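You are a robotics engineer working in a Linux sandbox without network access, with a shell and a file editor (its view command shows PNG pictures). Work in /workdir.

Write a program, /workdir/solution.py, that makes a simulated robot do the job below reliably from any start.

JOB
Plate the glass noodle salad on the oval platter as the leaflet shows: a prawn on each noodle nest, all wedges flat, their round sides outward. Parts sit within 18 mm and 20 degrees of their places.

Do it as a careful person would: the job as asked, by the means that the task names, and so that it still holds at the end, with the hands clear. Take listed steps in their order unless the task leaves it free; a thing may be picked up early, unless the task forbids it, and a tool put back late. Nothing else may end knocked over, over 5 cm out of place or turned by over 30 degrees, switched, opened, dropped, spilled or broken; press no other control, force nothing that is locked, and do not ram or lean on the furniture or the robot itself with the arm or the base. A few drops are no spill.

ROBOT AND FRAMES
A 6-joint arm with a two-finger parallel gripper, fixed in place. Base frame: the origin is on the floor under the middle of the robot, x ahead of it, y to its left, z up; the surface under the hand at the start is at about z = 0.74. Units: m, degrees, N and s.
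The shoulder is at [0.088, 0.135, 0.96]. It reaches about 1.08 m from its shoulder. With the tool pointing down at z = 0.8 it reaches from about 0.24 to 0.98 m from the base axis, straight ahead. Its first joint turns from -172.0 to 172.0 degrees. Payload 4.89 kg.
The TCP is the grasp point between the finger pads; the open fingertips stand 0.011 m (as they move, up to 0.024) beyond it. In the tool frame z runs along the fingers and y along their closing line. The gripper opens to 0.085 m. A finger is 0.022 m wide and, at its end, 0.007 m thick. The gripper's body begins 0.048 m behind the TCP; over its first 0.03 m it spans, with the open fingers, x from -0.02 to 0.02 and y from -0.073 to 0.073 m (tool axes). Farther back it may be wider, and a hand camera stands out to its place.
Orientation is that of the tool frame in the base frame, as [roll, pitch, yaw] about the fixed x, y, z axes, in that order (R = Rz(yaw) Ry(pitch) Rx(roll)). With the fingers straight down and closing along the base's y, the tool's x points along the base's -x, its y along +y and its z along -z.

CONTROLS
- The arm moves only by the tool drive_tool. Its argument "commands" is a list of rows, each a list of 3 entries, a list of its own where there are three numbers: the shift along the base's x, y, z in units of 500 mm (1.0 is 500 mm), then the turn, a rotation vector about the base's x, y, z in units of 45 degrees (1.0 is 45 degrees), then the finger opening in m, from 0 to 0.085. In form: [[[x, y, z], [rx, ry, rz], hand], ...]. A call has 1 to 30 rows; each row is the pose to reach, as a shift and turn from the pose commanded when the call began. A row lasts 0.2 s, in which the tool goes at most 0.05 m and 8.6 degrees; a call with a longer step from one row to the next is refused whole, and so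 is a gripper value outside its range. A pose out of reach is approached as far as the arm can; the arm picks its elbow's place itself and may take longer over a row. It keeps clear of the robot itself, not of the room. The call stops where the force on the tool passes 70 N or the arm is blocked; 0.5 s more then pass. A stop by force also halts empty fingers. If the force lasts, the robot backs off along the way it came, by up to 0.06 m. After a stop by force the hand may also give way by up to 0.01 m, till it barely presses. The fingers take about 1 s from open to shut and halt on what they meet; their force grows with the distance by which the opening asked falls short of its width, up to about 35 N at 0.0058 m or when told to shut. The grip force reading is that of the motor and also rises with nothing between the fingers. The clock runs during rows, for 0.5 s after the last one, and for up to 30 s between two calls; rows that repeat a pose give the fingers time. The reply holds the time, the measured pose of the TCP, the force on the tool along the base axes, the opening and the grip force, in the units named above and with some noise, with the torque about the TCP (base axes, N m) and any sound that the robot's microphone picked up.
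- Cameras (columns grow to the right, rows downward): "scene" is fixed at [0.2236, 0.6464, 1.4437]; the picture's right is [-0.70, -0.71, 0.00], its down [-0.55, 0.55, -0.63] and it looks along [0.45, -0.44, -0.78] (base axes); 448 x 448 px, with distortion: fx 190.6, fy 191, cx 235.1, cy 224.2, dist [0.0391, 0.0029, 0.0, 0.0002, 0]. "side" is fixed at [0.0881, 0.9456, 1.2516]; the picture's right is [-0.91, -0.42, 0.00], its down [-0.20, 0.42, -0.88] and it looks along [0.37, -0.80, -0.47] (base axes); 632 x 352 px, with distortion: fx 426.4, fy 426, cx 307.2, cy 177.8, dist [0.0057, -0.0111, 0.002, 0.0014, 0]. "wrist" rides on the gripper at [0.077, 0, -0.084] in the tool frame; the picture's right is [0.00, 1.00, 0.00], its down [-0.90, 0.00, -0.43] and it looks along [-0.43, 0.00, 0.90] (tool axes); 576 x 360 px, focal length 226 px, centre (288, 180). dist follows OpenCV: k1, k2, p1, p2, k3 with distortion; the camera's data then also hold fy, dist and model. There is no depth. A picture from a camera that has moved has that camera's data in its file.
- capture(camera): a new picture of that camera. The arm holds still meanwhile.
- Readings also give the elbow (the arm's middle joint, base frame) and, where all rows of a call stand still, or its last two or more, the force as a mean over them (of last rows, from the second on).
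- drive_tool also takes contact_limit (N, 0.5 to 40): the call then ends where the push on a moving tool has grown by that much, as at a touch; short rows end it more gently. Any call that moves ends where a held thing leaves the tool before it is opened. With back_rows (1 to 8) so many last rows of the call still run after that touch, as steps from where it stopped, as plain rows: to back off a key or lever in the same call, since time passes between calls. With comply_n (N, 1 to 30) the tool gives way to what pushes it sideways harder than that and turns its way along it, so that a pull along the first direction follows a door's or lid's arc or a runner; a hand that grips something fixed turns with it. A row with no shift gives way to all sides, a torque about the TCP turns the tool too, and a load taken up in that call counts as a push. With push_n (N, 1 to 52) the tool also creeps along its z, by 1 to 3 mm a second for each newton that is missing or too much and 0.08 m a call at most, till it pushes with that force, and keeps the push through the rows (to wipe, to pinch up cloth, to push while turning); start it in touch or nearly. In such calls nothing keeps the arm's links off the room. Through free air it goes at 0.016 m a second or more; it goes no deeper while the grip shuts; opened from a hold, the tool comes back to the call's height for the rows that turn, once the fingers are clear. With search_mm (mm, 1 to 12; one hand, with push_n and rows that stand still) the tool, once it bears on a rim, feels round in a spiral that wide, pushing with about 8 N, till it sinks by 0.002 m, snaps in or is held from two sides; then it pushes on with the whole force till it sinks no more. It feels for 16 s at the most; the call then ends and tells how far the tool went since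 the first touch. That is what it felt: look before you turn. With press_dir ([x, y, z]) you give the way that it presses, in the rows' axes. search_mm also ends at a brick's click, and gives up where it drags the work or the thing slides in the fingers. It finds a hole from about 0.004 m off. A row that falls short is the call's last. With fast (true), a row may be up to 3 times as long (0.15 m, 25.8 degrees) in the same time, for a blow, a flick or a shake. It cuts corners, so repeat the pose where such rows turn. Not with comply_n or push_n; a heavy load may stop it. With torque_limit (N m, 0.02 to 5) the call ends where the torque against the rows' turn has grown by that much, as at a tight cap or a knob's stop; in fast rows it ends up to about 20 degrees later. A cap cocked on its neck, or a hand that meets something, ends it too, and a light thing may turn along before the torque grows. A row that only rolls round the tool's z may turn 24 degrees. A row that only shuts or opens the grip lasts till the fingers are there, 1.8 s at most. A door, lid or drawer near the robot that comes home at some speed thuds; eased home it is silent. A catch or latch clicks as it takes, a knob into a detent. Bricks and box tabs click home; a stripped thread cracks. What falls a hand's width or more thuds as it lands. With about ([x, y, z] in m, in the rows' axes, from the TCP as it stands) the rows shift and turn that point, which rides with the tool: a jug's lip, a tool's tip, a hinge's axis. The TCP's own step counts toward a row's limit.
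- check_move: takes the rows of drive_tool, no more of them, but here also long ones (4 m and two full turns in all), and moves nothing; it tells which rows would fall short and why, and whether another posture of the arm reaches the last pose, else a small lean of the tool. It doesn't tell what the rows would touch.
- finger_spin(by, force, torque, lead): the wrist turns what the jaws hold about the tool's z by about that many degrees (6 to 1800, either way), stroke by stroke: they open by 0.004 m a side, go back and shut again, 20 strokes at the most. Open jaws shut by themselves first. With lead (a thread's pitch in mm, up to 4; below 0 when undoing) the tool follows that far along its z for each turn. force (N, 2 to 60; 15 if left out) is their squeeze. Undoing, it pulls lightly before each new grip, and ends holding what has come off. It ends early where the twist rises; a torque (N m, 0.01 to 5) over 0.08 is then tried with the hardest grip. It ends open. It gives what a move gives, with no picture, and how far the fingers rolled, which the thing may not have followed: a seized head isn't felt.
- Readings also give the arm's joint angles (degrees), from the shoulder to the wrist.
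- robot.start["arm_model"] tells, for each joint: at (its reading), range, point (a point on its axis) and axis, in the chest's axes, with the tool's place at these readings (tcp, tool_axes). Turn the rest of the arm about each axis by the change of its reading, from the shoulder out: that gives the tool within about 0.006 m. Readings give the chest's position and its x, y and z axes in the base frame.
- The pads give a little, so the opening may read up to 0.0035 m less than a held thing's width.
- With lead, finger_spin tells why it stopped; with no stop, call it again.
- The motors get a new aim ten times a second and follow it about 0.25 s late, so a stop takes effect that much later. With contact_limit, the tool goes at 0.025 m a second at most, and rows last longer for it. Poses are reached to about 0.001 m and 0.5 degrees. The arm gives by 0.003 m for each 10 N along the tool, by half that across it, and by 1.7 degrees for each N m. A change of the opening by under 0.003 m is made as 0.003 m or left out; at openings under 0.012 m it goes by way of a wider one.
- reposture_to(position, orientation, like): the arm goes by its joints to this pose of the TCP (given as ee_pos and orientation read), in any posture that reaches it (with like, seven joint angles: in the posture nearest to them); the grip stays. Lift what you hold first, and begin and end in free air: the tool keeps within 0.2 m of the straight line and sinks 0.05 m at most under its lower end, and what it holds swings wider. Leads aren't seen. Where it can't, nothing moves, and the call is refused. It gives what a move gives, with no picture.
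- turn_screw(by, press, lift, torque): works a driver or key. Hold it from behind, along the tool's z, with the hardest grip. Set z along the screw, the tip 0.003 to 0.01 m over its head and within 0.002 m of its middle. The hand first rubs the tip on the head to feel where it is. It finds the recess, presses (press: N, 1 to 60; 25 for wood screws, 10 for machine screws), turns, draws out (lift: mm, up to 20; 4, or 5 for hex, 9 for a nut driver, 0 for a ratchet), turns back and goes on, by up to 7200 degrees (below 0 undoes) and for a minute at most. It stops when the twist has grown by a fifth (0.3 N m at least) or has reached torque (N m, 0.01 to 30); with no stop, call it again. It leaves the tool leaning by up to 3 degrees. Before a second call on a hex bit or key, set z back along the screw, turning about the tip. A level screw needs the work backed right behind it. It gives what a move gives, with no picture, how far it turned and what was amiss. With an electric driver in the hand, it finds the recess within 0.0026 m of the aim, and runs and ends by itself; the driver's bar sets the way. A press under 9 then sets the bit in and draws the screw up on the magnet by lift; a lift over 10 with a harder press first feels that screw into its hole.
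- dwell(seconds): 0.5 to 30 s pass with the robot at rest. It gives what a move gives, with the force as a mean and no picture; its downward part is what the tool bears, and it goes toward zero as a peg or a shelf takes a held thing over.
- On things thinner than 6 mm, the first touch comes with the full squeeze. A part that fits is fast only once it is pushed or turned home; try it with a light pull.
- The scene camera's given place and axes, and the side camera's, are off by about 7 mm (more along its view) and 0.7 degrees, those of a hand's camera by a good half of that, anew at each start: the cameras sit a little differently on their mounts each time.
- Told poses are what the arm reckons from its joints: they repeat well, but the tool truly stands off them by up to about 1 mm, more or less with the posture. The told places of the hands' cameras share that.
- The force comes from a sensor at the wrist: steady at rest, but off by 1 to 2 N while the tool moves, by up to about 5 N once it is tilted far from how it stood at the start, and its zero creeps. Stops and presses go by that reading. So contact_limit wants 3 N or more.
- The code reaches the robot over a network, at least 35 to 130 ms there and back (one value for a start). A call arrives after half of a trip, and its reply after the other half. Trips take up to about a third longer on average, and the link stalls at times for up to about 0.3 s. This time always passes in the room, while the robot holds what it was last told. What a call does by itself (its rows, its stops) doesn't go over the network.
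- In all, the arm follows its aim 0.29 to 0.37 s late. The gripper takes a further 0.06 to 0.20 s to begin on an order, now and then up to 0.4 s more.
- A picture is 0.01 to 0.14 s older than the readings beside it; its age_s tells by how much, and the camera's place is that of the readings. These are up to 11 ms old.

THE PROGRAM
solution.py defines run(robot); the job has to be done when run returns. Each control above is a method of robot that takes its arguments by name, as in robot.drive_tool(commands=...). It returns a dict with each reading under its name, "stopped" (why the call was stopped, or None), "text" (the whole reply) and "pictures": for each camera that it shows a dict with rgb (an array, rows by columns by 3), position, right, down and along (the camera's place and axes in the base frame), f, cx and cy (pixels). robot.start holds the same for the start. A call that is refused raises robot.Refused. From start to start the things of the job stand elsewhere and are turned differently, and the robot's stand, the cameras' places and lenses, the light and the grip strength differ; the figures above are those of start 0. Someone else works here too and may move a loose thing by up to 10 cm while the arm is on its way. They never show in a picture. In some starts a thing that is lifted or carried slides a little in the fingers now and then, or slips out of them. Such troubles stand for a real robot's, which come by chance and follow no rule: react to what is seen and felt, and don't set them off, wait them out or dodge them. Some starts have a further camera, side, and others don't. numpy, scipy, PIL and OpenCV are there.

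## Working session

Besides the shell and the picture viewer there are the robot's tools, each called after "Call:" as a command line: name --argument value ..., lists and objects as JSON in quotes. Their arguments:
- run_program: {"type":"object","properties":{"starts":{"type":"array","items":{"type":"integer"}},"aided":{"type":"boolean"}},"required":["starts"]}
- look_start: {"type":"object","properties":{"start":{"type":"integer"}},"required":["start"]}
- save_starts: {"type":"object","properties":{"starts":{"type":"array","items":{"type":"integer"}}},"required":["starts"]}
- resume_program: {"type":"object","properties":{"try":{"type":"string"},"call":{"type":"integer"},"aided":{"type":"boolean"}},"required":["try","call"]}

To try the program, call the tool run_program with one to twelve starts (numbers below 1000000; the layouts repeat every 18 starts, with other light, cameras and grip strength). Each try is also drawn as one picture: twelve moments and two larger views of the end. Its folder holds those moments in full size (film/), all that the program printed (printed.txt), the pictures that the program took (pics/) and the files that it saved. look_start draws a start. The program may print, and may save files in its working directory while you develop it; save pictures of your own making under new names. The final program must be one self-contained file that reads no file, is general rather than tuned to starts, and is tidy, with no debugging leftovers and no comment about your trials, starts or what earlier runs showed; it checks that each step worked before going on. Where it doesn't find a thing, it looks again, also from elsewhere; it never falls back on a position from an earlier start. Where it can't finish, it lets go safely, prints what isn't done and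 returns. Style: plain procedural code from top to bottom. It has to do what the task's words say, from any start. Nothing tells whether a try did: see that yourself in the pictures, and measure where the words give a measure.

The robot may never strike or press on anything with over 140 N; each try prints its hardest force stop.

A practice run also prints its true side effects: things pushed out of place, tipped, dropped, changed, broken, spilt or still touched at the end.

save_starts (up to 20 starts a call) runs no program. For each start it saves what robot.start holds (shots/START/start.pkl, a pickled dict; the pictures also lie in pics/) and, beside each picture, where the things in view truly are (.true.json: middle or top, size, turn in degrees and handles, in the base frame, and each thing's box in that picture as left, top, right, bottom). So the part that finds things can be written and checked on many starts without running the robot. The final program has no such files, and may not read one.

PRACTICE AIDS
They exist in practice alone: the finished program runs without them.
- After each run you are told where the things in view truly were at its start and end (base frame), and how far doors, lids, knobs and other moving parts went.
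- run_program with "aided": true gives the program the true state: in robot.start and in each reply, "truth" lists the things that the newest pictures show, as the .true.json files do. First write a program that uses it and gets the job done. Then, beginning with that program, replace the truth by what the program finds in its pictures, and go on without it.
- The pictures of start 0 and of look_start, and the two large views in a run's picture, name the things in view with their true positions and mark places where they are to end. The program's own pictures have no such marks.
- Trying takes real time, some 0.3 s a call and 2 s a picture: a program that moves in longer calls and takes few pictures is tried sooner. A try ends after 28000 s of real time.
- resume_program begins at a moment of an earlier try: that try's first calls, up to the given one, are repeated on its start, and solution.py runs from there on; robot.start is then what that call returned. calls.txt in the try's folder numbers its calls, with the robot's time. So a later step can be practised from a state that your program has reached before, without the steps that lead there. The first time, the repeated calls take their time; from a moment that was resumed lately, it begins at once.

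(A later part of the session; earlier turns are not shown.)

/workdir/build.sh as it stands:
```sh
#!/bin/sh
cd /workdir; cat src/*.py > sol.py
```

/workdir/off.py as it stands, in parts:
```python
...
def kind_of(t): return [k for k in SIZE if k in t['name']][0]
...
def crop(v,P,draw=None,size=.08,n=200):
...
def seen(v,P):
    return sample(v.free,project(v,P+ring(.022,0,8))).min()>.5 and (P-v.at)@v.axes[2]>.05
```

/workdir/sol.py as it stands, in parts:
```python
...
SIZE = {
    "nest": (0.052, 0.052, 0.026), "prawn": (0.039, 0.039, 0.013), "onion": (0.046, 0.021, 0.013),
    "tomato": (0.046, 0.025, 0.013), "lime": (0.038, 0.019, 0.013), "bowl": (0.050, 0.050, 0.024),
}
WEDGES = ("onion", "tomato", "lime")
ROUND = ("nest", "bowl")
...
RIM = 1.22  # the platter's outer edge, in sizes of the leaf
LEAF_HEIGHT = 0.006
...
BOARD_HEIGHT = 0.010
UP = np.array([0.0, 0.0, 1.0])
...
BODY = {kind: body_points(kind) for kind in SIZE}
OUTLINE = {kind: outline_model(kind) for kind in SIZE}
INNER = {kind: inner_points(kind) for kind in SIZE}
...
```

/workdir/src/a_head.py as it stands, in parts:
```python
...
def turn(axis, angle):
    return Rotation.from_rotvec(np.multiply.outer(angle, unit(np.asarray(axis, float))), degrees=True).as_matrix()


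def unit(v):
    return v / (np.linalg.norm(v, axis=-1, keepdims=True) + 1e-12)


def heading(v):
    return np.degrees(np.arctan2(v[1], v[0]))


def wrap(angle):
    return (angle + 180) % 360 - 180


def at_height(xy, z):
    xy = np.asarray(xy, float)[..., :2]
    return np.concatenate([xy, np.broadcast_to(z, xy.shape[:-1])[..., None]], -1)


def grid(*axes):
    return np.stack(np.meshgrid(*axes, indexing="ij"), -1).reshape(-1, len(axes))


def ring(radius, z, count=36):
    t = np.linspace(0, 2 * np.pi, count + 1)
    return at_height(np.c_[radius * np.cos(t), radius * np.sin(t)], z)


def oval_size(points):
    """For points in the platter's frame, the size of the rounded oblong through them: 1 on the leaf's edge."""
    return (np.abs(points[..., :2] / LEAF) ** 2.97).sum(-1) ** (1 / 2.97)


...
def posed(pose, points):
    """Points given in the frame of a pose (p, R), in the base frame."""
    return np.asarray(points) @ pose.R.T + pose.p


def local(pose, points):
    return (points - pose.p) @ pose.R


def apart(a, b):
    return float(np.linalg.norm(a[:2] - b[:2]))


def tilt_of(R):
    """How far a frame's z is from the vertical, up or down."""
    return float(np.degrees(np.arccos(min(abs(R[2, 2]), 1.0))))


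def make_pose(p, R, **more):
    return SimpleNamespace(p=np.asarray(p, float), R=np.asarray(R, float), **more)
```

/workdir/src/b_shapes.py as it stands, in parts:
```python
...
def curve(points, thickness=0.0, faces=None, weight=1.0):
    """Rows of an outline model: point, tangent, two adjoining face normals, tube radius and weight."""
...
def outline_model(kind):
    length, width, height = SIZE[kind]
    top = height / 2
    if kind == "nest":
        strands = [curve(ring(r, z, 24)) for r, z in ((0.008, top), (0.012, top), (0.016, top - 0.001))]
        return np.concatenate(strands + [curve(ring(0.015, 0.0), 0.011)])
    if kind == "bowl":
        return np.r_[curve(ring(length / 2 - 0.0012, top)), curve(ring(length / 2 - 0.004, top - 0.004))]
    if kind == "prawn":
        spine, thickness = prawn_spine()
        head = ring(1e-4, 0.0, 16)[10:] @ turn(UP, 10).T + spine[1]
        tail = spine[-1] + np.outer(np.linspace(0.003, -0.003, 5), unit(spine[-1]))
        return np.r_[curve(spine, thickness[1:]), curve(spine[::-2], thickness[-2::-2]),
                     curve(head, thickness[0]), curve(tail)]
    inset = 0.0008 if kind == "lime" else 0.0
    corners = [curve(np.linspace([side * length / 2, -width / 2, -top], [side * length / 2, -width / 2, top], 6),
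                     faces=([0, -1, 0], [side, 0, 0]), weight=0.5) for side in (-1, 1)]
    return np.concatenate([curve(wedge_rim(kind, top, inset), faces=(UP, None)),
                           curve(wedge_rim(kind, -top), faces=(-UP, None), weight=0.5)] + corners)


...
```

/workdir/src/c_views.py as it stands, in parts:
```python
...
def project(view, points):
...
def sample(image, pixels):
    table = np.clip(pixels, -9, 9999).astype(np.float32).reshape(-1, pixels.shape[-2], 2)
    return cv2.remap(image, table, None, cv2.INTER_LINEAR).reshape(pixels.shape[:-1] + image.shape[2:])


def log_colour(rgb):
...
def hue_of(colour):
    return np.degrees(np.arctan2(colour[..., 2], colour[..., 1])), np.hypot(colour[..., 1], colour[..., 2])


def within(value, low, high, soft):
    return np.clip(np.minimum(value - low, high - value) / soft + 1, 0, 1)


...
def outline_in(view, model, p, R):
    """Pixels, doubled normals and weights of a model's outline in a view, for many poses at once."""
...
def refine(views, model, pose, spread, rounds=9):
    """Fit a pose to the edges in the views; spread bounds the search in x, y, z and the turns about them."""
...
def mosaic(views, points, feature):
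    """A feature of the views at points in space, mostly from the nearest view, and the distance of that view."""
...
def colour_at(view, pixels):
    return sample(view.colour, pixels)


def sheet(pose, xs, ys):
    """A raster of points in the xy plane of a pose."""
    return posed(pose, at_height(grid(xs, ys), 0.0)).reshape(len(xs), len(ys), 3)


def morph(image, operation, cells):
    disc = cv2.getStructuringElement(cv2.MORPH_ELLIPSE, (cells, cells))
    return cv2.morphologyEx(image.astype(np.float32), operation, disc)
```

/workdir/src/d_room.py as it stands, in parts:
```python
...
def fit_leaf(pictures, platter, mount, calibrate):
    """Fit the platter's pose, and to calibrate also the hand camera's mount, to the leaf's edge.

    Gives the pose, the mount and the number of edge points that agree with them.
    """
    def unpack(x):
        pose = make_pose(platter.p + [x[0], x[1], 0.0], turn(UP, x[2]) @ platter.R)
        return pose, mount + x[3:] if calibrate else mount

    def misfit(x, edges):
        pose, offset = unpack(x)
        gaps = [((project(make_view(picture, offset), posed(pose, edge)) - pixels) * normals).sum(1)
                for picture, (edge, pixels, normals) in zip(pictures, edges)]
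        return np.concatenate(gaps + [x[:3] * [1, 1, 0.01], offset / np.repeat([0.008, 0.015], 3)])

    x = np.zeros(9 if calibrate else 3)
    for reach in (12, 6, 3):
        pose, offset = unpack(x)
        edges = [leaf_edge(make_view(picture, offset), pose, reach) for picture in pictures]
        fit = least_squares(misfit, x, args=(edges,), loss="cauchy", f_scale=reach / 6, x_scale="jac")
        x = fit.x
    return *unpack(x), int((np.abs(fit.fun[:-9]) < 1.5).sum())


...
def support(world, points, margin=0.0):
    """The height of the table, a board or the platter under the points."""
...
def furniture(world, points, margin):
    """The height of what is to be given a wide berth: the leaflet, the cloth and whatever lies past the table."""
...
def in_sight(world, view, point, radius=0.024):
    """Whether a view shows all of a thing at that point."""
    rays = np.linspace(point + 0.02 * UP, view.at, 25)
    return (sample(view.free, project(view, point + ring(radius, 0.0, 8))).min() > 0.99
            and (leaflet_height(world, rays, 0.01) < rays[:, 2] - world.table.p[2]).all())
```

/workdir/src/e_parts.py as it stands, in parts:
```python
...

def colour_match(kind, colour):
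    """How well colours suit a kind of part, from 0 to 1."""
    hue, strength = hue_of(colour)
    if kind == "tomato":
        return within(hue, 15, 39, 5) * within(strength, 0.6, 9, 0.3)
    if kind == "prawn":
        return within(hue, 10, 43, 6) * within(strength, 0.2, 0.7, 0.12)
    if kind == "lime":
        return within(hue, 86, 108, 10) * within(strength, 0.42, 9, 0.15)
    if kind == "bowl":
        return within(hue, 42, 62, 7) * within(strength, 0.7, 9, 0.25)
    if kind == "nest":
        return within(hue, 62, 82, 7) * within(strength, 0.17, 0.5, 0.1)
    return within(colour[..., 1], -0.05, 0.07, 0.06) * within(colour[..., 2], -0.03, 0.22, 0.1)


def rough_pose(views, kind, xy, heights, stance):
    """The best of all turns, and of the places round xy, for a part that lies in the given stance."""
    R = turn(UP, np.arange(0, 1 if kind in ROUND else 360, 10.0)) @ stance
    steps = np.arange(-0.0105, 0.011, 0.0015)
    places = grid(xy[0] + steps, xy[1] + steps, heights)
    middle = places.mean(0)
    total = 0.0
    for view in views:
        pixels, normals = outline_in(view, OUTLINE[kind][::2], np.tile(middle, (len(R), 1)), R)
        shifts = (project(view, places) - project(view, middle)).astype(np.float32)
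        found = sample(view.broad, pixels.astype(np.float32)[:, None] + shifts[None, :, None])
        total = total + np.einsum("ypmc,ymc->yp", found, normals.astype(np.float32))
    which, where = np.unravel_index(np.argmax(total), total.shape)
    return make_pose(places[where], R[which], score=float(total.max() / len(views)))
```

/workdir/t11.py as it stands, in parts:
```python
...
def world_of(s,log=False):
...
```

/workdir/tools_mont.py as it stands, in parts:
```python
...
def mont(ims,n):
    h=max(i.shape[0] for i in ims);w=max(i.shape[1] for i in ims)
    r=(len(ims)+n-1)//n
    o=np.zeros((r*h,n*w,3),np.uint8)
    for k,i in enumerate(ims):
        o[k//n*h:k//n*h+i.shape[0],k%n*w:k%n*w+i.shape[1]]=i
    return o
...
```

View /workdir/pics/a.png

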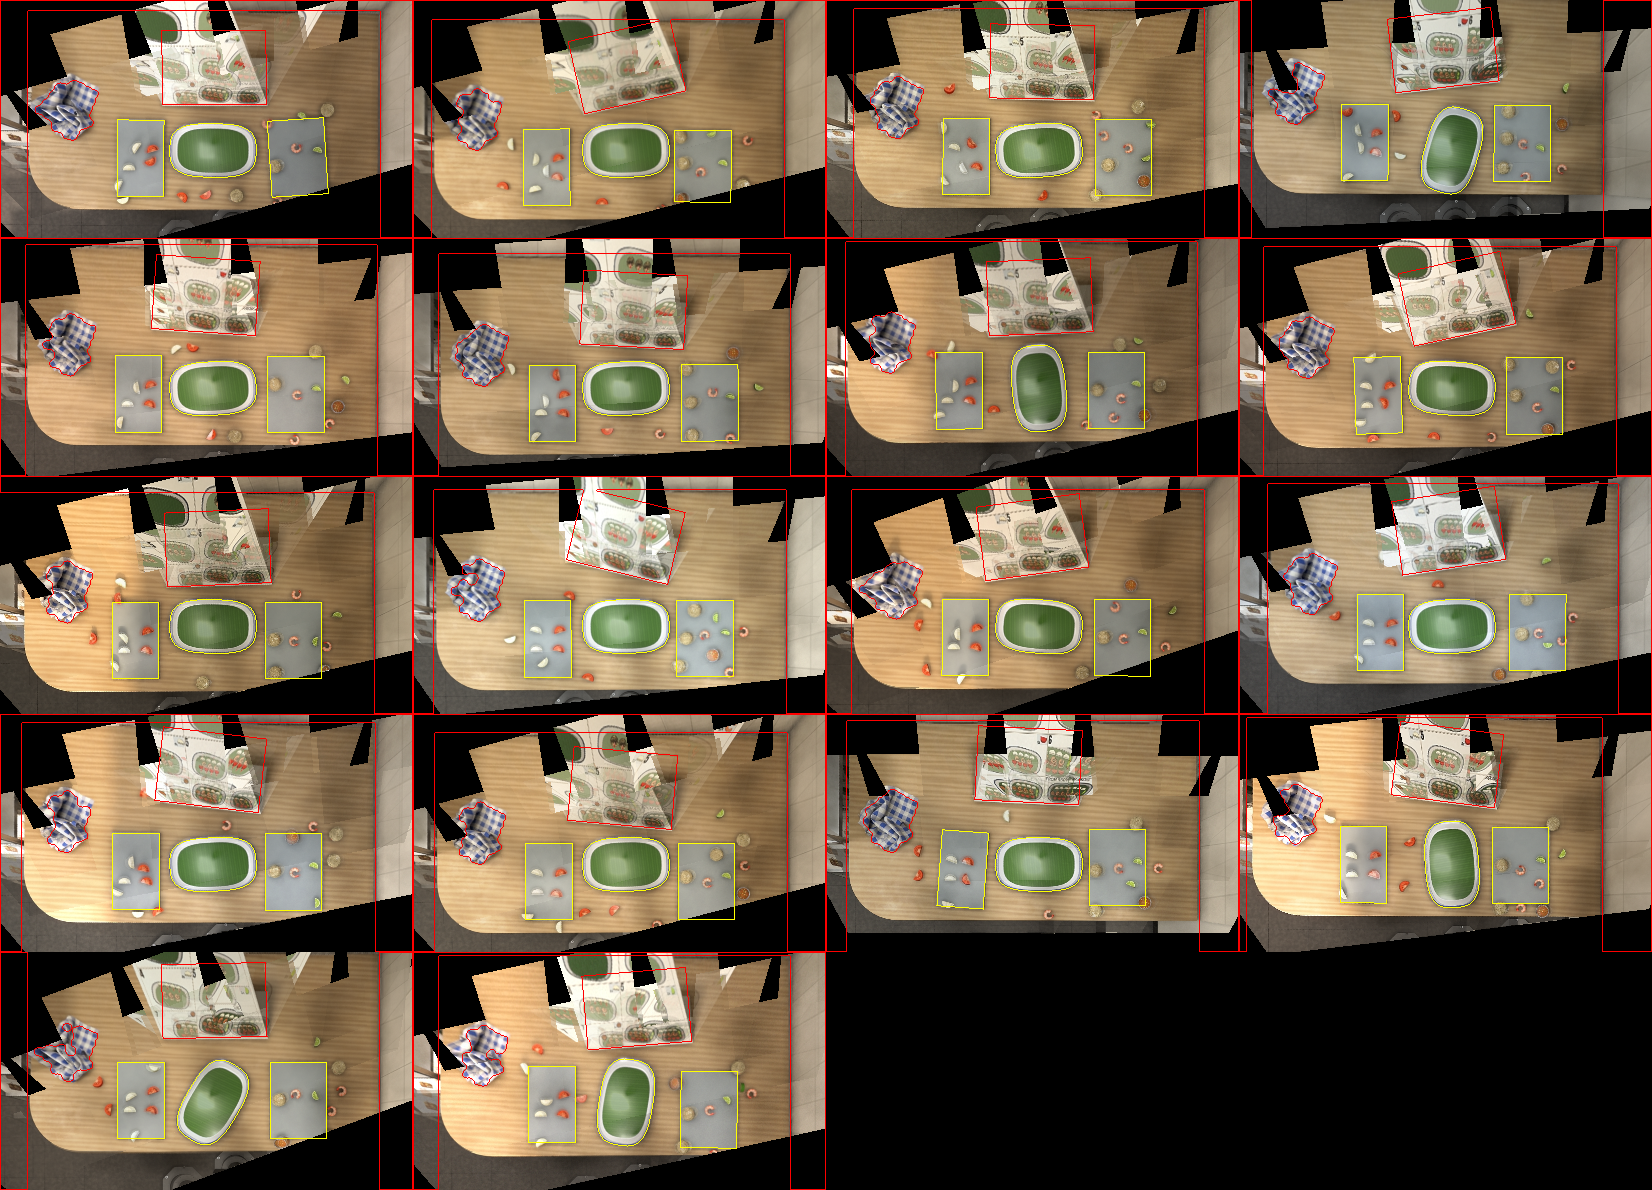

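```bash
cd /workdir
python - <<'EOF'
s=open('src/d_room.py').read()
s=s.replace("""        return np.concatenate(gaps + [x[:3] * [1, 1, 0.01], offset / np.repeat([0.008, 0.015], 3)])
""","""        return np.concatenate(gaps + [x[:3] * [1, 1, 0.01]] + 10 * [offset / np.repeat([0.03, 0.05], 3)])
""").replace("fit.fun[:-9]","fit.fun[:-63]")
open('src/d_room.py','w').write(s)
s=open('src/e_parts.py').read()
s=s.replace("within(hue, 86, 108, 10)","within(hue, 88, 106, 12 + 18 * (hue > 100))")
s=s[:s.index('def rough_pose')]+'''def likeness(kind, view, pixels):
    """A cheap cue for a kind of part: its colour, and for the pale ones their brightness or their strands."""
    colour = colour_at(view, pixels)
    match = colour_match(kind, colour)
    if kind == "onion":
        return np.clip(2.0 * (colour[..., 0] - colour[..., 2] + 1.5), 0, None)
    if kind == "nest":
        return 2.5 * match * np.linalg.norm(sample(view.broad, pixels), axis=-1)
    return match


def candidates(world, views, kind, points):
    """Points of a raster of 2 mm at which a kind of part may lie."""
    cue, distance = mosaic(views, points, lambda view, pixels: likeness(kind, view, pixels))
    cue = cv2.GaussianBlur(morph(cue, cv2.MORPH_TOPHAT, 33 if kind in ROUND else 19), (0, 0), 3 if kind in WEDGES else 5)
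    peaks = (cue == cv2.dilate(cue, np.ones((11, 11)))) & (cue > 0.14) & (distance < 0.7)
    size = oval_size(local(world.platter, points))
    peaks &= (furniture(world, points, -0.01) == 0) & ((size < 1.0) | (size > RIM))
    peaks &= local(world.table, points)[..., 0] > world.near - 0.01
    return points[peaks][np.argsort(-cue[peaks])]


def rough_poses(views, kind, xy, heights, stance):
    """For each height, the best of all turns and of the places round xy, for a part in the given stance."""
    R = turn(UP, np.arange(0, 1 if kind in ROUND else 360, 10.0)) @ stance
    steps = np.arange(-0.012, 0.0125, 0.0015)
    places = grid(heights, xy[0] + steps, xy[1] + steps)[:, [1, 2, 0]]
    middle = places.mean(0)
    total = 0.0
    for view in views:
        pixels, normals = outline_in(view, OUTLINE[kind][::2], np.tile(middle, (len(R), 1)), R)
        shifts = (project(view, places) - project(view, middle)).astype(np.float32)
        found = sample(view.broad, pixels.astype(np.float32)[:, None] + shifts[None, :, None])
        total = total + np.einsum("ypmc,ymc->yp", found, normals.astype(np.float32)) / len(views)
    poses = []
    for scores, spots in zip(np.split(total, len(heights), axis=1), np.split(places, len(heights))):
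        which, where = np.unravel_index(np.argmax(scores), scores.shape)
        poses.append(make_pose(spots[where], R[which], score=float(scores.max())))
    return poses


def fit_part(views, kind, xy, levels, stance):
    """The best pose of a part near xy: resting on one of the levels, or else tilted, as over a board's edge."""
    rise = -(BODY[kind] @ stance.T)[:, 2].min()
    between = [(levels[0] + levels[-1]) / 2] if len(levels) > 1 else []
    rough = rough_poses(views, kind, xy, np.array(levels + between) + rise, stance)
    best = max(rough, key=lambda pose: pose.score)
    if best.score < 0.6 * CLEAR_FIT[kind]:
        return None
    spin = 0 if kind in ROUND else 4
    fits = []
    for start in rough[:len(levels)]:
        fits.append(refine(views, OUTLINE[kind], start, [0.001, 0.001, 0.0003 * (len(views) > 1), 0, 0, spin], 7))
        fits[-1].score -= 30 * abs(fits[-1].p[2] - start.p[2])
        fits[-1].p[2] = start.p[2]
    if len(views) > 1 and kind != "nest":
        for start in [best] + [pose for pose in rough[len(levels):] if pose is not best]:
            free = refine(views, OUTLINE[kind], start, [0.001, 0.001, 0.002, 7, 7, spin], 13)
            if abs(free.R[2] @ stance[2]) < np.cos(np.radians(7)):
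                free.score -= 0.04 if between else 0.10
                fits.append(free)
    return max(fits, key=lambda pose: pose.score)


def judge(views, kind, pose):
    """How sure it is that a part of that kind lies there; from 1 up it is taken to be."""
    points = posed(pose, INNER[kind] * [1, 1, 1 if pose.R[2, 2] > 0 else -1])
    colours = [colour_at(view, project(view, points)) for view in views]
    matches = [colour_match(kind, np.median(colour, axis=0)) for colour in colours]
    return pose.score / CLEAR_FIT[kind] * min(1.0, 0.4 + 0.4 * (max(matches) + np.mean(matches)))


def levels_round(world, point):
    """The heights of the surfaces that a part at about this point may rest on."""
    heights = support(world, np.r_[point[None], point + ring(0.015, 0.0, 12), point + ring(0.032, 0.0, 24)])
    known = world.table.p[2] + np.array([0.0, LEAF_HEIGHT, BOARD_HEIGHT])
    return [float(level) for level in known if (np.abs(heights - level) < 1e-4).any()] or [float(heights[0])]


def identify(world, views, kind, point, levels):
    """The part of that kind near the point, in whichever way it lies, or None."""
    near = sorted((view for view in views if in_sight(world, view, point)), key=lambda view: np.linalg.norm(view.at - point))
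    near = [view for view in near[:3] if np.linalg.norm(view.at - point) < 1.6 * np.linalg.norm(near[0].at - point)]
    best = None
    for stance, handicap in STANCES.get(kind, STANCES["other"]) if near else ():
        pose = fit_part(near, kind, point, levels, stance)
        if pose is not None:
            part = make_pose(pose.p, pose.R, kind=kind, sure=judge(near, kind, pose) - handicap,
                             close=len(near) > 1 and np.linalg.norm(near[0].at - point) < 0.25)
            best = part if best is None or part.sure > best.sure else best
        if best is not None and best.sure > 1.4 and kind != "prawn":
            break
    return best if best is not None and best.sure > LOW else None


def find_parts(world, views, points):
    """All parts that the views show over a raster of the table, at 2 mm."""
    found = []
    for kind, size in SIZE.items():
        raised = at_height(points, world.table.p[2] + 0.003 + size[2])
        found += [identify(world, views, kind, point, levels_round(world, point))
                  for point in candidates(world, views, kind, raised)]
    nest_top = world.platter.p[2] + SIZE["nest"][2]
    for point in candidates(world, views, "prawn", at_height(points, nest_top + 0.008)):
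        if oval_size(local(world.platter, point)) < 1:
            found.append(identify(world, views, "prawn", point, [nest_top]))
    parts = []
    for part in sorted(filter(None, found), key=lambda part: -part.sure):
        if not any(clashes(part, other) for other in parts):
            parts.append(part)
    return parts


def clashes(a, b):
    """Whether two parts would fill the same space, so that only one of them can be there."""
    reach = (SIZE[a.kind][1] + SIZE[b.kind][1]) / 2
    return apart(a.p, b.p) < 0.75 * reach and abs(a.p[2] - b.p[2]) < (SIZE[a.kind][2] + SIZE[b.kind][2]) / 2 - 0.005 + 0.02 * (a.kind == b.kind)


'''
s=s.replace('''def colour_match''','''LOW = 0.7
# The outline score from which a part counts as seen, and the ways in which it may lie, each with its handicap.
CLEAR_FIT = {"nest": 0.22, "prawn": 0.42, "onion": 0.42, "tomato": 0.42, "lime": 0.42, "bowl": 0.3}
STANCES = {kind: [(np.eye(3), 0.0), (turn([1, 0, 0], 90), 0.05), (turn([1, 0, 0], -90), 0.15)] for kind in WEDGES}
STANCES.update(prawn=[(np.eye(3), 0.0), (turn([1, 0, 0], 180), 0.08)], other=[(np.eye(3), 0.0)])


def colour_match''',1)
open('src/e_parts.py','w').write(s)
EOF
./build.sh
cat > t12.py <<'EOF'
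from t11 import *
ims=[]; G={}
for s in map(int,sys.argv[1:]):
    D,w,C=world_of(s); t0=time.time()
    P=sheet(w.table,np.arange(w.near-.02,w.far,.002),np.arange(w.right,w.left,.002))
    F=find_parts(w,w.views,P); T=D['truth'][1:]; used=set(); out=[]
    for t in T:
        k=kind_of(t); c=np.array(t['centre']); m=[i for i,f in enumerate(F) if f.kind==k and apart(f.p,c)<.015]
        if not m:
            if any(in_sight(w,v,c) for v in w.views): out.append(f'MISS {k} {c}'); ims.append(crop(min([v for v in w.views if in_sight(w,v,c)],key=lambda v:np.linalg.norm(v.at-c)),c,None,.09,130))
            continue
        f=F[m[0]]; used.add(m[0]); e=(f.p-c)*1e3; dy=wrap(heading(f.R[:,0])-t['yaw'])*(k not in ROUND); G.setdefault(k,[]).append(f.sure)
        if abs(e).max()>7 or abs(dy)>20 or (abs(tilt_of(f.R)-t['tilt'])>12 and k!='nest') or f.sure<1: out.append(f'{k} e{e.round()} dy{dy:.0f} t{t["tilt"]}/{tilt_of(f.R):.0f} s{f.sure:.2f}')
    for i,f in enumerate(F):
        if i not in used:
            out.append(f'+{f.kind}:{f.sure:.2f}'+(f't{tilt_of(f.R):.0f}' if tilt_of(f.R)>1 else ''))
            if f.kind not in('lime','bowl') and f.sure>.9: ims.append(crop(min([v for v in w.views if seen(v,f.p)] or w.views,key=lambda v:np.linalg.norm(v.at-f.p)),f.p,(OUTLINE[f.kind],f),.09,130))
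    print(s,round(time.time()-t0),' | '.join(out),flush=True)
for k,g in G.items(): print(k,np.percentile(g,[0,5,25,50]).round(2))
if ims: cv2.imwrite(f'pics/a{sys.argv[1]}.png',mont(ims[:36],12))
EOF
export OMP_NUM_THREADS=1 OPENBLAS_NUM_THREADS=1; (python t12.py 0 1 2 3 4 5 6 7 8 > o1.txt 2>&1 &  python t12.py 9 10 11 12 13 14 15 16 17 > o2.txt 2>&1; wait); cat o1.txt o2.txt | cut -c1-420
```

```text
Traceback (most recent call last):
  File "/workdir/t12.py", line 6, in <module>
    F=find_parts(w,w.views,P); T=D['truth'][1:]; used=set(); out=[]
  File "/workdir/sol.py", line 657, in find_parts
    found += [identify(world, views, kind, point, levels_round(world, point))
              ~~~~~~~~^^^^^^^^^^^^^^^^^^^^^^^^^^^^^^^^^^^^^^^^^^^^^^^^^^^^^^^
  File "/workdir/sol.py", line 642, in identify
    pose = fit_part(near, kind, point, levels, stance)
  File "/workdir/sol.py", line 602, in fit_part
    rough = rough_poses(views, kind, xy, np.array(levels + between) + rise, stance)
  File "/workdir/sol.py", line 589, in rough_poses
    found = sample(view.broad, pixels.astype(np.float32)[:, None] + shifts[None, :, None])
  File "/workdir/sol.py", line 208, in sample
    return cv2.remap(image, table, None, cv2.INTER_LINEAR).reshape(pixels.shape[:-1] + image.shape[2:])
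           ~~~~~~~~~^^^^^^^^^^^^^^^^^^^^^^^^^^^^^^^^^^^^^^
cv2.error: OpenCV(4.12.0) /io/opencv/modules/imgproc/src/imgwarp.cpp:1713: error: (-215:Assertion failed) dst.cols < SHRT_MAX && dst.rows < SHRT_MAX && src.cols < SHRT_MAX && src.rows < SHRT_MAX in function 'remap'

9 66 nest e[ 4. -1.  0.] dy0 t0/0 s0.99 | nest e[ 5. -2.  0.] dy0 t0/0 s0.99 | onion e[5. 0. 2.] dy2 t0/15 s1.26 | +bowl:1.80 | +lime:1.38 | +onion:1.38t90 | +onion:1.30t88 | +onion:1.29t87 | +onion:1.25t90 | +onion:1.14t88 | +onion:1.13t85 | +onion:1.10t90 | +onion:1.07t72 | +lime:1.04t79 | +onion:1.03t90 | +onion:1.03t66 | +onion:1.00t13 | +onion:1.00 | +onion:0.96t90 | +onion:0.94t90 | +onion:0.94t74 | +onion:0.93
10 59 nest e[-2.  0.  0.] dy0 t0/0 s0.89 | +bowl:1.52 | +lime:1.42 | +onion:1.18t90 | +onion:1.11t56 | +onion:1.08t85 | +onion:1.07t57 | +onion:1.02t78 | +onion:1.01t69 | +onion:0.97t59 | +onion:0.95t67 | +onion:0.94t74 | +onion:0.92t90 | +onion:0.90t80 | +onion:0.84t90 | +onion:0.84t90 | +onion:0.84 | +onion:0.78t74 | +onion:0.74 | +onion:0.74t90 | +onion:0.74 | +onion:0.74t90 | +onion:0.73t46 | +onion:0.72t87
11 48 nest e[1. 1. 0.] dy0 t0/0 s0.96 | nest e[-0.  2.  0.] dy-0 t0/0 s0.85 | +bowl:1.59 | +lime:1.28 | +onion:1.15t81 | +onion:1.15t81 | +onion:1.11t90 | +onion:1.11t81 | +onion:0.99t65 | +onion:0.99t78 | +onion:0.93t68 | +onion:0.93t90 | +onion:0.89t90 | +onion:0.86t90 | +onion:0.86t12 | +onion:0.85t67 | +onion:0.84 | +onion:0.84t90 | +onion:0.79t70 | +onion:0.79t90 | +onion:0.76t90 | +onion:0.76 | +onion:0.75t90 |
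12 60 nest e[1. 1. 0.] dy-0 t0/0 s0.97 | MISS nest [0.787 0.189 0.753] | prawn e[-1.  2.  3.] dy-2 t0/8 s0.89 | +lime:1.54 | +bowl:1.53 | +onion:1.49t90 | +onion:1.47t90 | +onion:1.43t90 | +onion:1.43t90 | +onion:1.43t90 | +onion:1.25t90 | +onion:1.16t68 | +onion:1.08t90 | +onion:1.03t90 | +onion:0.99t58 | +onion:0.99t82 | +onion:0.98t90 | +onion:0.96t82 | +onion:0.95t65 | +onion:0.94t90 | +onion:0.93t90 | +onion:0.9
13 49 nest e[-2.  1.  0.] dy-0 t0/0 s0.96 | MISS nest [ 0.606 -0.351  0.753] | +bowl:1.92 | +lime:1.26 | +onion:1.08t90 | +onion:0.99t90 | +onion:0.97t90 | +onion:0.96t71 | +onion:0.91t90 | +onion:0.90t78 | +onion:0.90t83 | +onion:0.89t90 | +onion:0.88t90 | +onion:0.86t90 | +onion:0.86t90 | +onion:0.86 | +onion:0.84t90 | +onion:0.82t90 | +onion:0.80t90 | +onion:0.80t20 | +onion:0.79t90 | +onion:0.79t90 | +onion:0.78t
14 66 nest e[ 1.  2. -6.] dy0 t15/0 s0.75 | prawn e[ 1.  1. -1.] dy3 t0/0 s0.89 | nest e[0. 1. 0.] dy0 t0/0 s0.95 | MISS nest [0.882 0.278 0.759] | prawn e[ 1.  0. -1.] dy-1 t0/0 s0.91 | +bowl:1.54 | +onion:1.51t87 | +onion:1.47t84 | +onion:1.46t88 | +onion:1.46t84 | +lime:1.31 | +onion:1.29t84 | +onion:1.27t64 | +onion:1.26t84 | +lime:1.25t77 | +onion:1.22t88 | +onion:1.18t89 | +onion:1.16t84 | +onion:1.09 | +onion:
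15 66 nest e[2. 4. 4.] dy-0 t16/0 s0.72 | nest e[1. 0. 0.] dy0 t0/0 s0.96 | MISS nest [ 0.755 -0.332  0.759] | +bowl:1.57 | +onion:1.38t90 | +onion:1.31t90 | +lime:1.30 | +onion:1.29t90 | +onion:1.18t90 | +onion:1.17t90 | +onion:1.16t90 | +onion:1.07t71 | +onion:1.02t77 | +onion:0.95t90 | +onion:0.94t90 | +onion:0.94t67 | +onion:0.94t77 | +onion:0.89t85 | +onion:0.86t90 | +onion:0.85t90 | +onion:0.85t90 | +onion:0.84
16 42 prawn e[ 1.  1. -5.] dy-1 t18/0 s1.26 | prawn e[ 1. -0. -1.] dy-22 t0/0 s1.34 | nest e[0. 1. 0.] dy-0 t0/0 s0.91 | +lime:1.31 | +onion:1.07t71 | +onion:1.00t52 | +onion:1.00t68 | +onion:0.97t55 | +onion:0.94t70 | +onion:0.94t55 | +onion:0.94t90 | +onion:0.92t53 | +onion:0.92t90 | +onion:0.88t57 | +onion:0.88t70 | +onion:0.88t86 | +onion:0.87t90 | +onion:0.86t41 | +onion:0.82t75 | +onion:0.82t59 | +onion:0.79t90
17 48 nest e[-1.  1.  0.] dy-0 t0/0 s0.76 | nest e[ 1. -1.  0.] dy0 t0/0 s0.94 | nest e[-2.  1.  3.] dy0 t19/0 s0.82 | tomato e[ 0.  0. -5.] dy-2 t15/0 s1.25 | tomato e[-2. -0.  4.] dy-164 t0/53 s1.22 | +bowl:1.63t20 | +onion:1.30t90 | +lime:1.28t90 | +onion:1.08t85 | +onion:1.00t68 | +onion:0.97t88 | +onion:0.97t85 | +onion:0.93t78 | +onion:0.90 | +onion:0.84t90 | +onion:0.83t90 | +onion:0.83t86 | +onion:0.81t83 | +
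nest [0.72 0.75 0.88 0.96]
prawn [0.89 0.9  1.08 1.23]
tomato [1.11 1.2  1.28 1.37]
onion [1.21 1.26 1.35 1.43]
lime [1.36 1.38 1.42 1.43]
```

```bash
cd /workdir && cat > t13.py <<'EOF'
from t11 import *
ims=[]
for s,c in [(12,[0.787,0.189,0.753]),(13,[0.606,-0.351,0.753]),(14,[0.882,0.278,0.759]),(15,[0.755,-0.332,0.759])]:
    D,w,C=world_of(s); c=np.array(c)
    vs=sorted([v for v in w.views if in_sight(w,v,c)],key=lambda v:np.linalg.norm(v.at-c))[:3]
    for v in vs[:2]:
        ims.append(crop(v,c,None,.12,190))
        v2=SimpleNamespace(**vars(v)); b=v.broad; hsv=np.dstack([(np.degrees(np.arctan2(b[...,1],b[...,0]))%360)/2,np.full(b.shape[:2],255),np.linalg.norm(b,axis=-1)*255]).astype(np.uint8)
        v2.picture=dict(rgb=cv2.cvtColor(hsv,cv2.COLOR_HSV2RGB)); ims.append(crop(v2,c,None,.12,190))
        col=colour_at(v,project(v,c+INNER['nest'])); bg=colour_at(v,project(v,c+ring(.045,-.012)))
        print(s,np.round(hue_of(np.median(col,0)),2),np.round(hue_of(np.median(bg,0)),2),np.median(col,0).round(2),np.median(bg,0).round(2),likeness('nest',v,project(v,c+INNER['nest'])).mean().round(2))
    print([round(p.score,2) for p in rough_poses(vs,'nest',c,np.array([.753,.763]),np.eye(3))])
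cv2.imwrite('pics/a.png',mont(ims,8))
EOF
python t13.py
```

```text
12 [67.23  0.32] [56.69  0.38] [-0.59  0.12  0.3 ] [-0.83  0.21  0.31] 0.97
12 [68.44  0.3 ] [58.3   0.36] [-0.27  0.11  0.28] [-0.48  0.19  0.3 ] 1.12
[0.23, 0.28]
13 [68.62  0.32] [59.2   0.37] [-0.49  0.12  0.3 ] [-0.66  0.19  0.32] 1.08
13 [68.26  0.32] [59.58  0.38] [-0.52  0.12  0.3 ] [-0.73  0.19  0.33] 1.11
[0.29, 0.26]
14 [69.73  0.33] [61.11  0.35] [-0.49  0.11  0.31] [-0.59  0.17  0.31] 0.87
14 [68.65  0.3 ] [61.98  0.36] [-0.37  0.11  0.28] [-0.5   0.17  0.32] 1.13
[0.21, 0.24]
15 [70.28  0.34] [58.83  0.35] [-0.41  0.11  0.32] [-0.57  0.18  0.3 ] 1.34
15 [70.37  0.31] [60.07  0.36] [-0.3   0.1   0.29] [-0.49  0.18  0.31] 0.99
[0.26, 0.31]
```

View /workdir/pics/a.png

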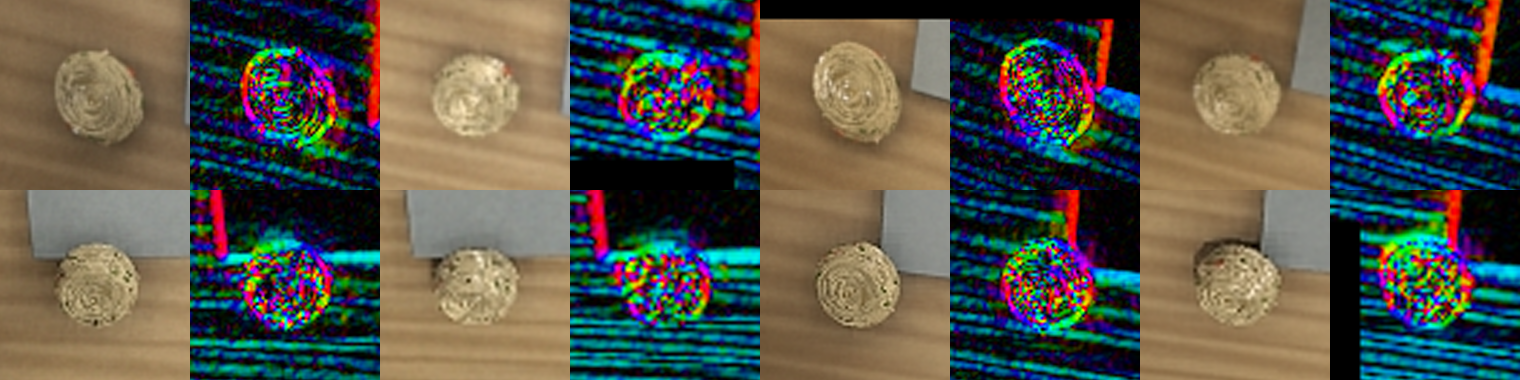

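```bash
cd /workdir && python - <<'EOF'
s=open('src/c_views.py').read()
s=s.replace('''    table = np.clip(pixels, -9, 9999).astype(np.float32).reshape(-1, pixels.shape[-2], 2)
    return cv2.remap(image, table, None, cv2.INTER_LINEAR).reshape(pixels.shape[:-1] + image.shape[2:])
''','''    table = np.clip(pixels, -9, 9999).astype(np.float32).reshape(-1, pixels.shape[-2], 2)
    values = [cv2.remap(image, table[k:k + 30000], None, cv2.INTER_LINEAR) for k in range(0, len(table), 30000)]
    return np.concatenate(values).reshape(pixels.shape[:-1] + image.shape[2:])
''')
open('src/c_views.py','w').write(s)
s=open('src/b_shapes.py').read()
s=s.replace("[curve(ring(0.015, 0.0), 0.011)]","[curve(ring(0.015, 0.0), 0.0105, weight=2.0)]")
open('src/b_shapes.py','w').write(s)
s=open('src/e_parts.py').read()
i=s.index('def judge'); j=s.index('def levels_round')
s=s[:i]+'''def judge(views, kind, pose):
    """How sure it is that a part of that kind lies there; from 1 up it is taken to be.

    Edges that all run one way, as those of a board, count for nothing, and the colour has to suit.
    """
    upright = tilt_of(pose.R) > 45
    inner = posed(pose, INNER[kind] * [1, 1, 0 if upright else np.sign(pose.R[2, 2])])
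    shapes, matches = [], []
    for view in views:
        pixels, normals = (values[0] for values in outline_in(view, OUTLINE[kind], pose.p[None], pose.R[None]))
        votes = (sample(view.sharp, pixels) * normals).sum(-1)
        crosswise = (votes.sum() - np.linalg.norm(votes @ unit(normals))) / (1 - np.linalg.norm(normals.sum(0)))
        shapes.append(min(votes.sum(), 1.15 * crosswise))
        colour = np.median(colour_at(view, project(view, inner)), axis=0)
        match = colour_match("nest" if kind == "onion" and upright else kind, colour)
        if kind == "onion" and not upright:
            around = colour_at(view, project(view, posed(pose, BODY[kind] * [1.2, 1.4, 1])))
            match *= within(colour[0] - colour[2] - np.percentile(around[:, 0] - around[:, 2], 60), 0.12, 9, 0.12)
        matches.append(match)
    return np.mean(shapes) / CLEAR_FIT[kind] * min(1.0, 0.25 + 0.5 * (max(matches) + np.mean(matches)))


'''+s[j:]
s=s.replace('"nest": 0.22','"nest": 0.17')
s=s.replace('''    for start in rough[:len(levels)]:
        fits.append(refine(views, OUTLINE[kind], start, [0.001, 0.001, 0.0003 * (len(views) > 1), 0, 0, spin], 7))
        fits[-1].score -= 30 * abs(fits[-1].p[2] - start.p[2])
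        fits[-1].p[2] = start.p[2]
    if len(views) > 1 and kind != "nest":
''','''    for start in rough if kind == "nest" else rough[:len(levels)]:
        fits.append(refine(views, OUTLINE[kind], start, [0.001, 0.001, 0.0003 * (len(views) > 1), 0, 0, spin], 7))
        fits[-1].score *= 1 - 50 * abs(fits[-1].p[2] - start.p[2])
        fits[-1].p[2] = start.p[2]
    if len(views) > 1 and kind != "nest" and best.score > CLEAR_FIT[kind]:
''')
s=s.replace('''        return np.clip(2.0 * (colour[..., 0] - colour[..., 2] + 1.5), 0, None)''','''        return np.clip(1.6 * (colour[..., 0] - colour[..., 2] + 1.5), 0, None)''')
s=s.replace('''    for stance, handicap in STANCES.get(kind, STANCES["other"]) if near else ():
        pose''','''    for stance, handicap in STANCES.get(kind, STANCES["other"]) if near else ():
        pose''')
s=s.replace("best.sure > 1.4 and","best.sure > 1.25 and")
open('src/e_parts.py','w').write(s)
s=open('t12.py').read()
s=s.replace("f.sure<1:","f.sure<.95:").replace("if i not in used:","if i not in used and f.sure>.85:")
open('t12.py','w').write(s)
EOF
./build.sh; export OMP_NUM_THREADS=1 OPENBLAS_NUM_THREADS=1; (timeout 560 python t12.py 0 1 2 3 4 5 6 7 8 > o1.txt 2>&1 & timeout 560 python t12.py 9 10 11 12 13 14 15 16 17 > o2.txt 2>&1; wait); cat o1.txt o2.txt | cut -c1-300
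```

```text
0 35 +lime:1.40t30 | +prawn:0.97t43
1 31 +lime:1.47
2 37 MISS tomato [0.537 0.357 0.756] | +bowl:1.55 | +lime:1.43 | +bowl:0.88t31
3 42 +bowl:1.46 | +lime:1.33
4 37 MISS prawn [0.499 0.076 0.747] | +bowl:1.99 | +lime:1.42
5 38 +bowl:1.43 | +lime:1.42
6 39 tomato e[-2. -0.  5.] dy176 t0/29 s1.53 | tomato e[-1. -1. -4.] dy4 t18/8 s0.95 | +bowl:1.70 | +lime:1.27
7 38 +lime:1.34
8 48 +lime:1.25
nest [0.97 1.12 1.31 1.58]
prawn [1.   1.03 1.18 1.3 ]
tomato [0.95 1.15 1.31 1.45]
onion [1.17 1.35 1.43 1.5 ]
lime [1.27 1.33 1.42 1.46]
9 42 onion e[5. 0. 2.] dy2 t0/15 s1.50 | +bowl:1.88 | +lime:1.40 | +nest:0.86
10 34 +bowl:1.56 | +lime:1.42
11 32 +bowl:1.51 | +lime:1.19
12 38 nest e[-0.  3.  0.] dy0 t0/0 s0.80 | prawn e[-1.  2. -1.] dy-4 t0/0 s0.93 | +bowl:1.56 | +lime:1.54
13 34 +bowl:1.92 | +lime:1.29
14 44 prawn e[ 1.  1. -1.] dy3 t0/0 s0.92 | +bowl:1.50 | +lime:1.31
15 50 nest e[1. 2. 4.] dy-0 t16/0 s0.94 | +bowl:1.61 | +lime:1.32 | +nest:0.98
16 31 prawn e[ 1.  1. -5.] dy-1 t18/0 s1.26 | prawn e[ 1. -0. -1.] dy-22 t0/0 s1.37 | +lime:1.33
17 37 tomato e[ 0.  0. -5.] dy-2 t15/0 s1.09 | tomato e[-2. -0.  4.] dy-164 t0/53 s1.45 | +bowl:1.76t20 | +lime:1.01t90
nest [0.8  0.95 1.25 1.57]
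prawn [0.92 0.94 1.12 1.24]
tomato [1.02 1.12 1.31 1.41]
onion [1.22 1.26 1.36 1.4 ]
lime [1.36 1.37 1.41 1.44]
```

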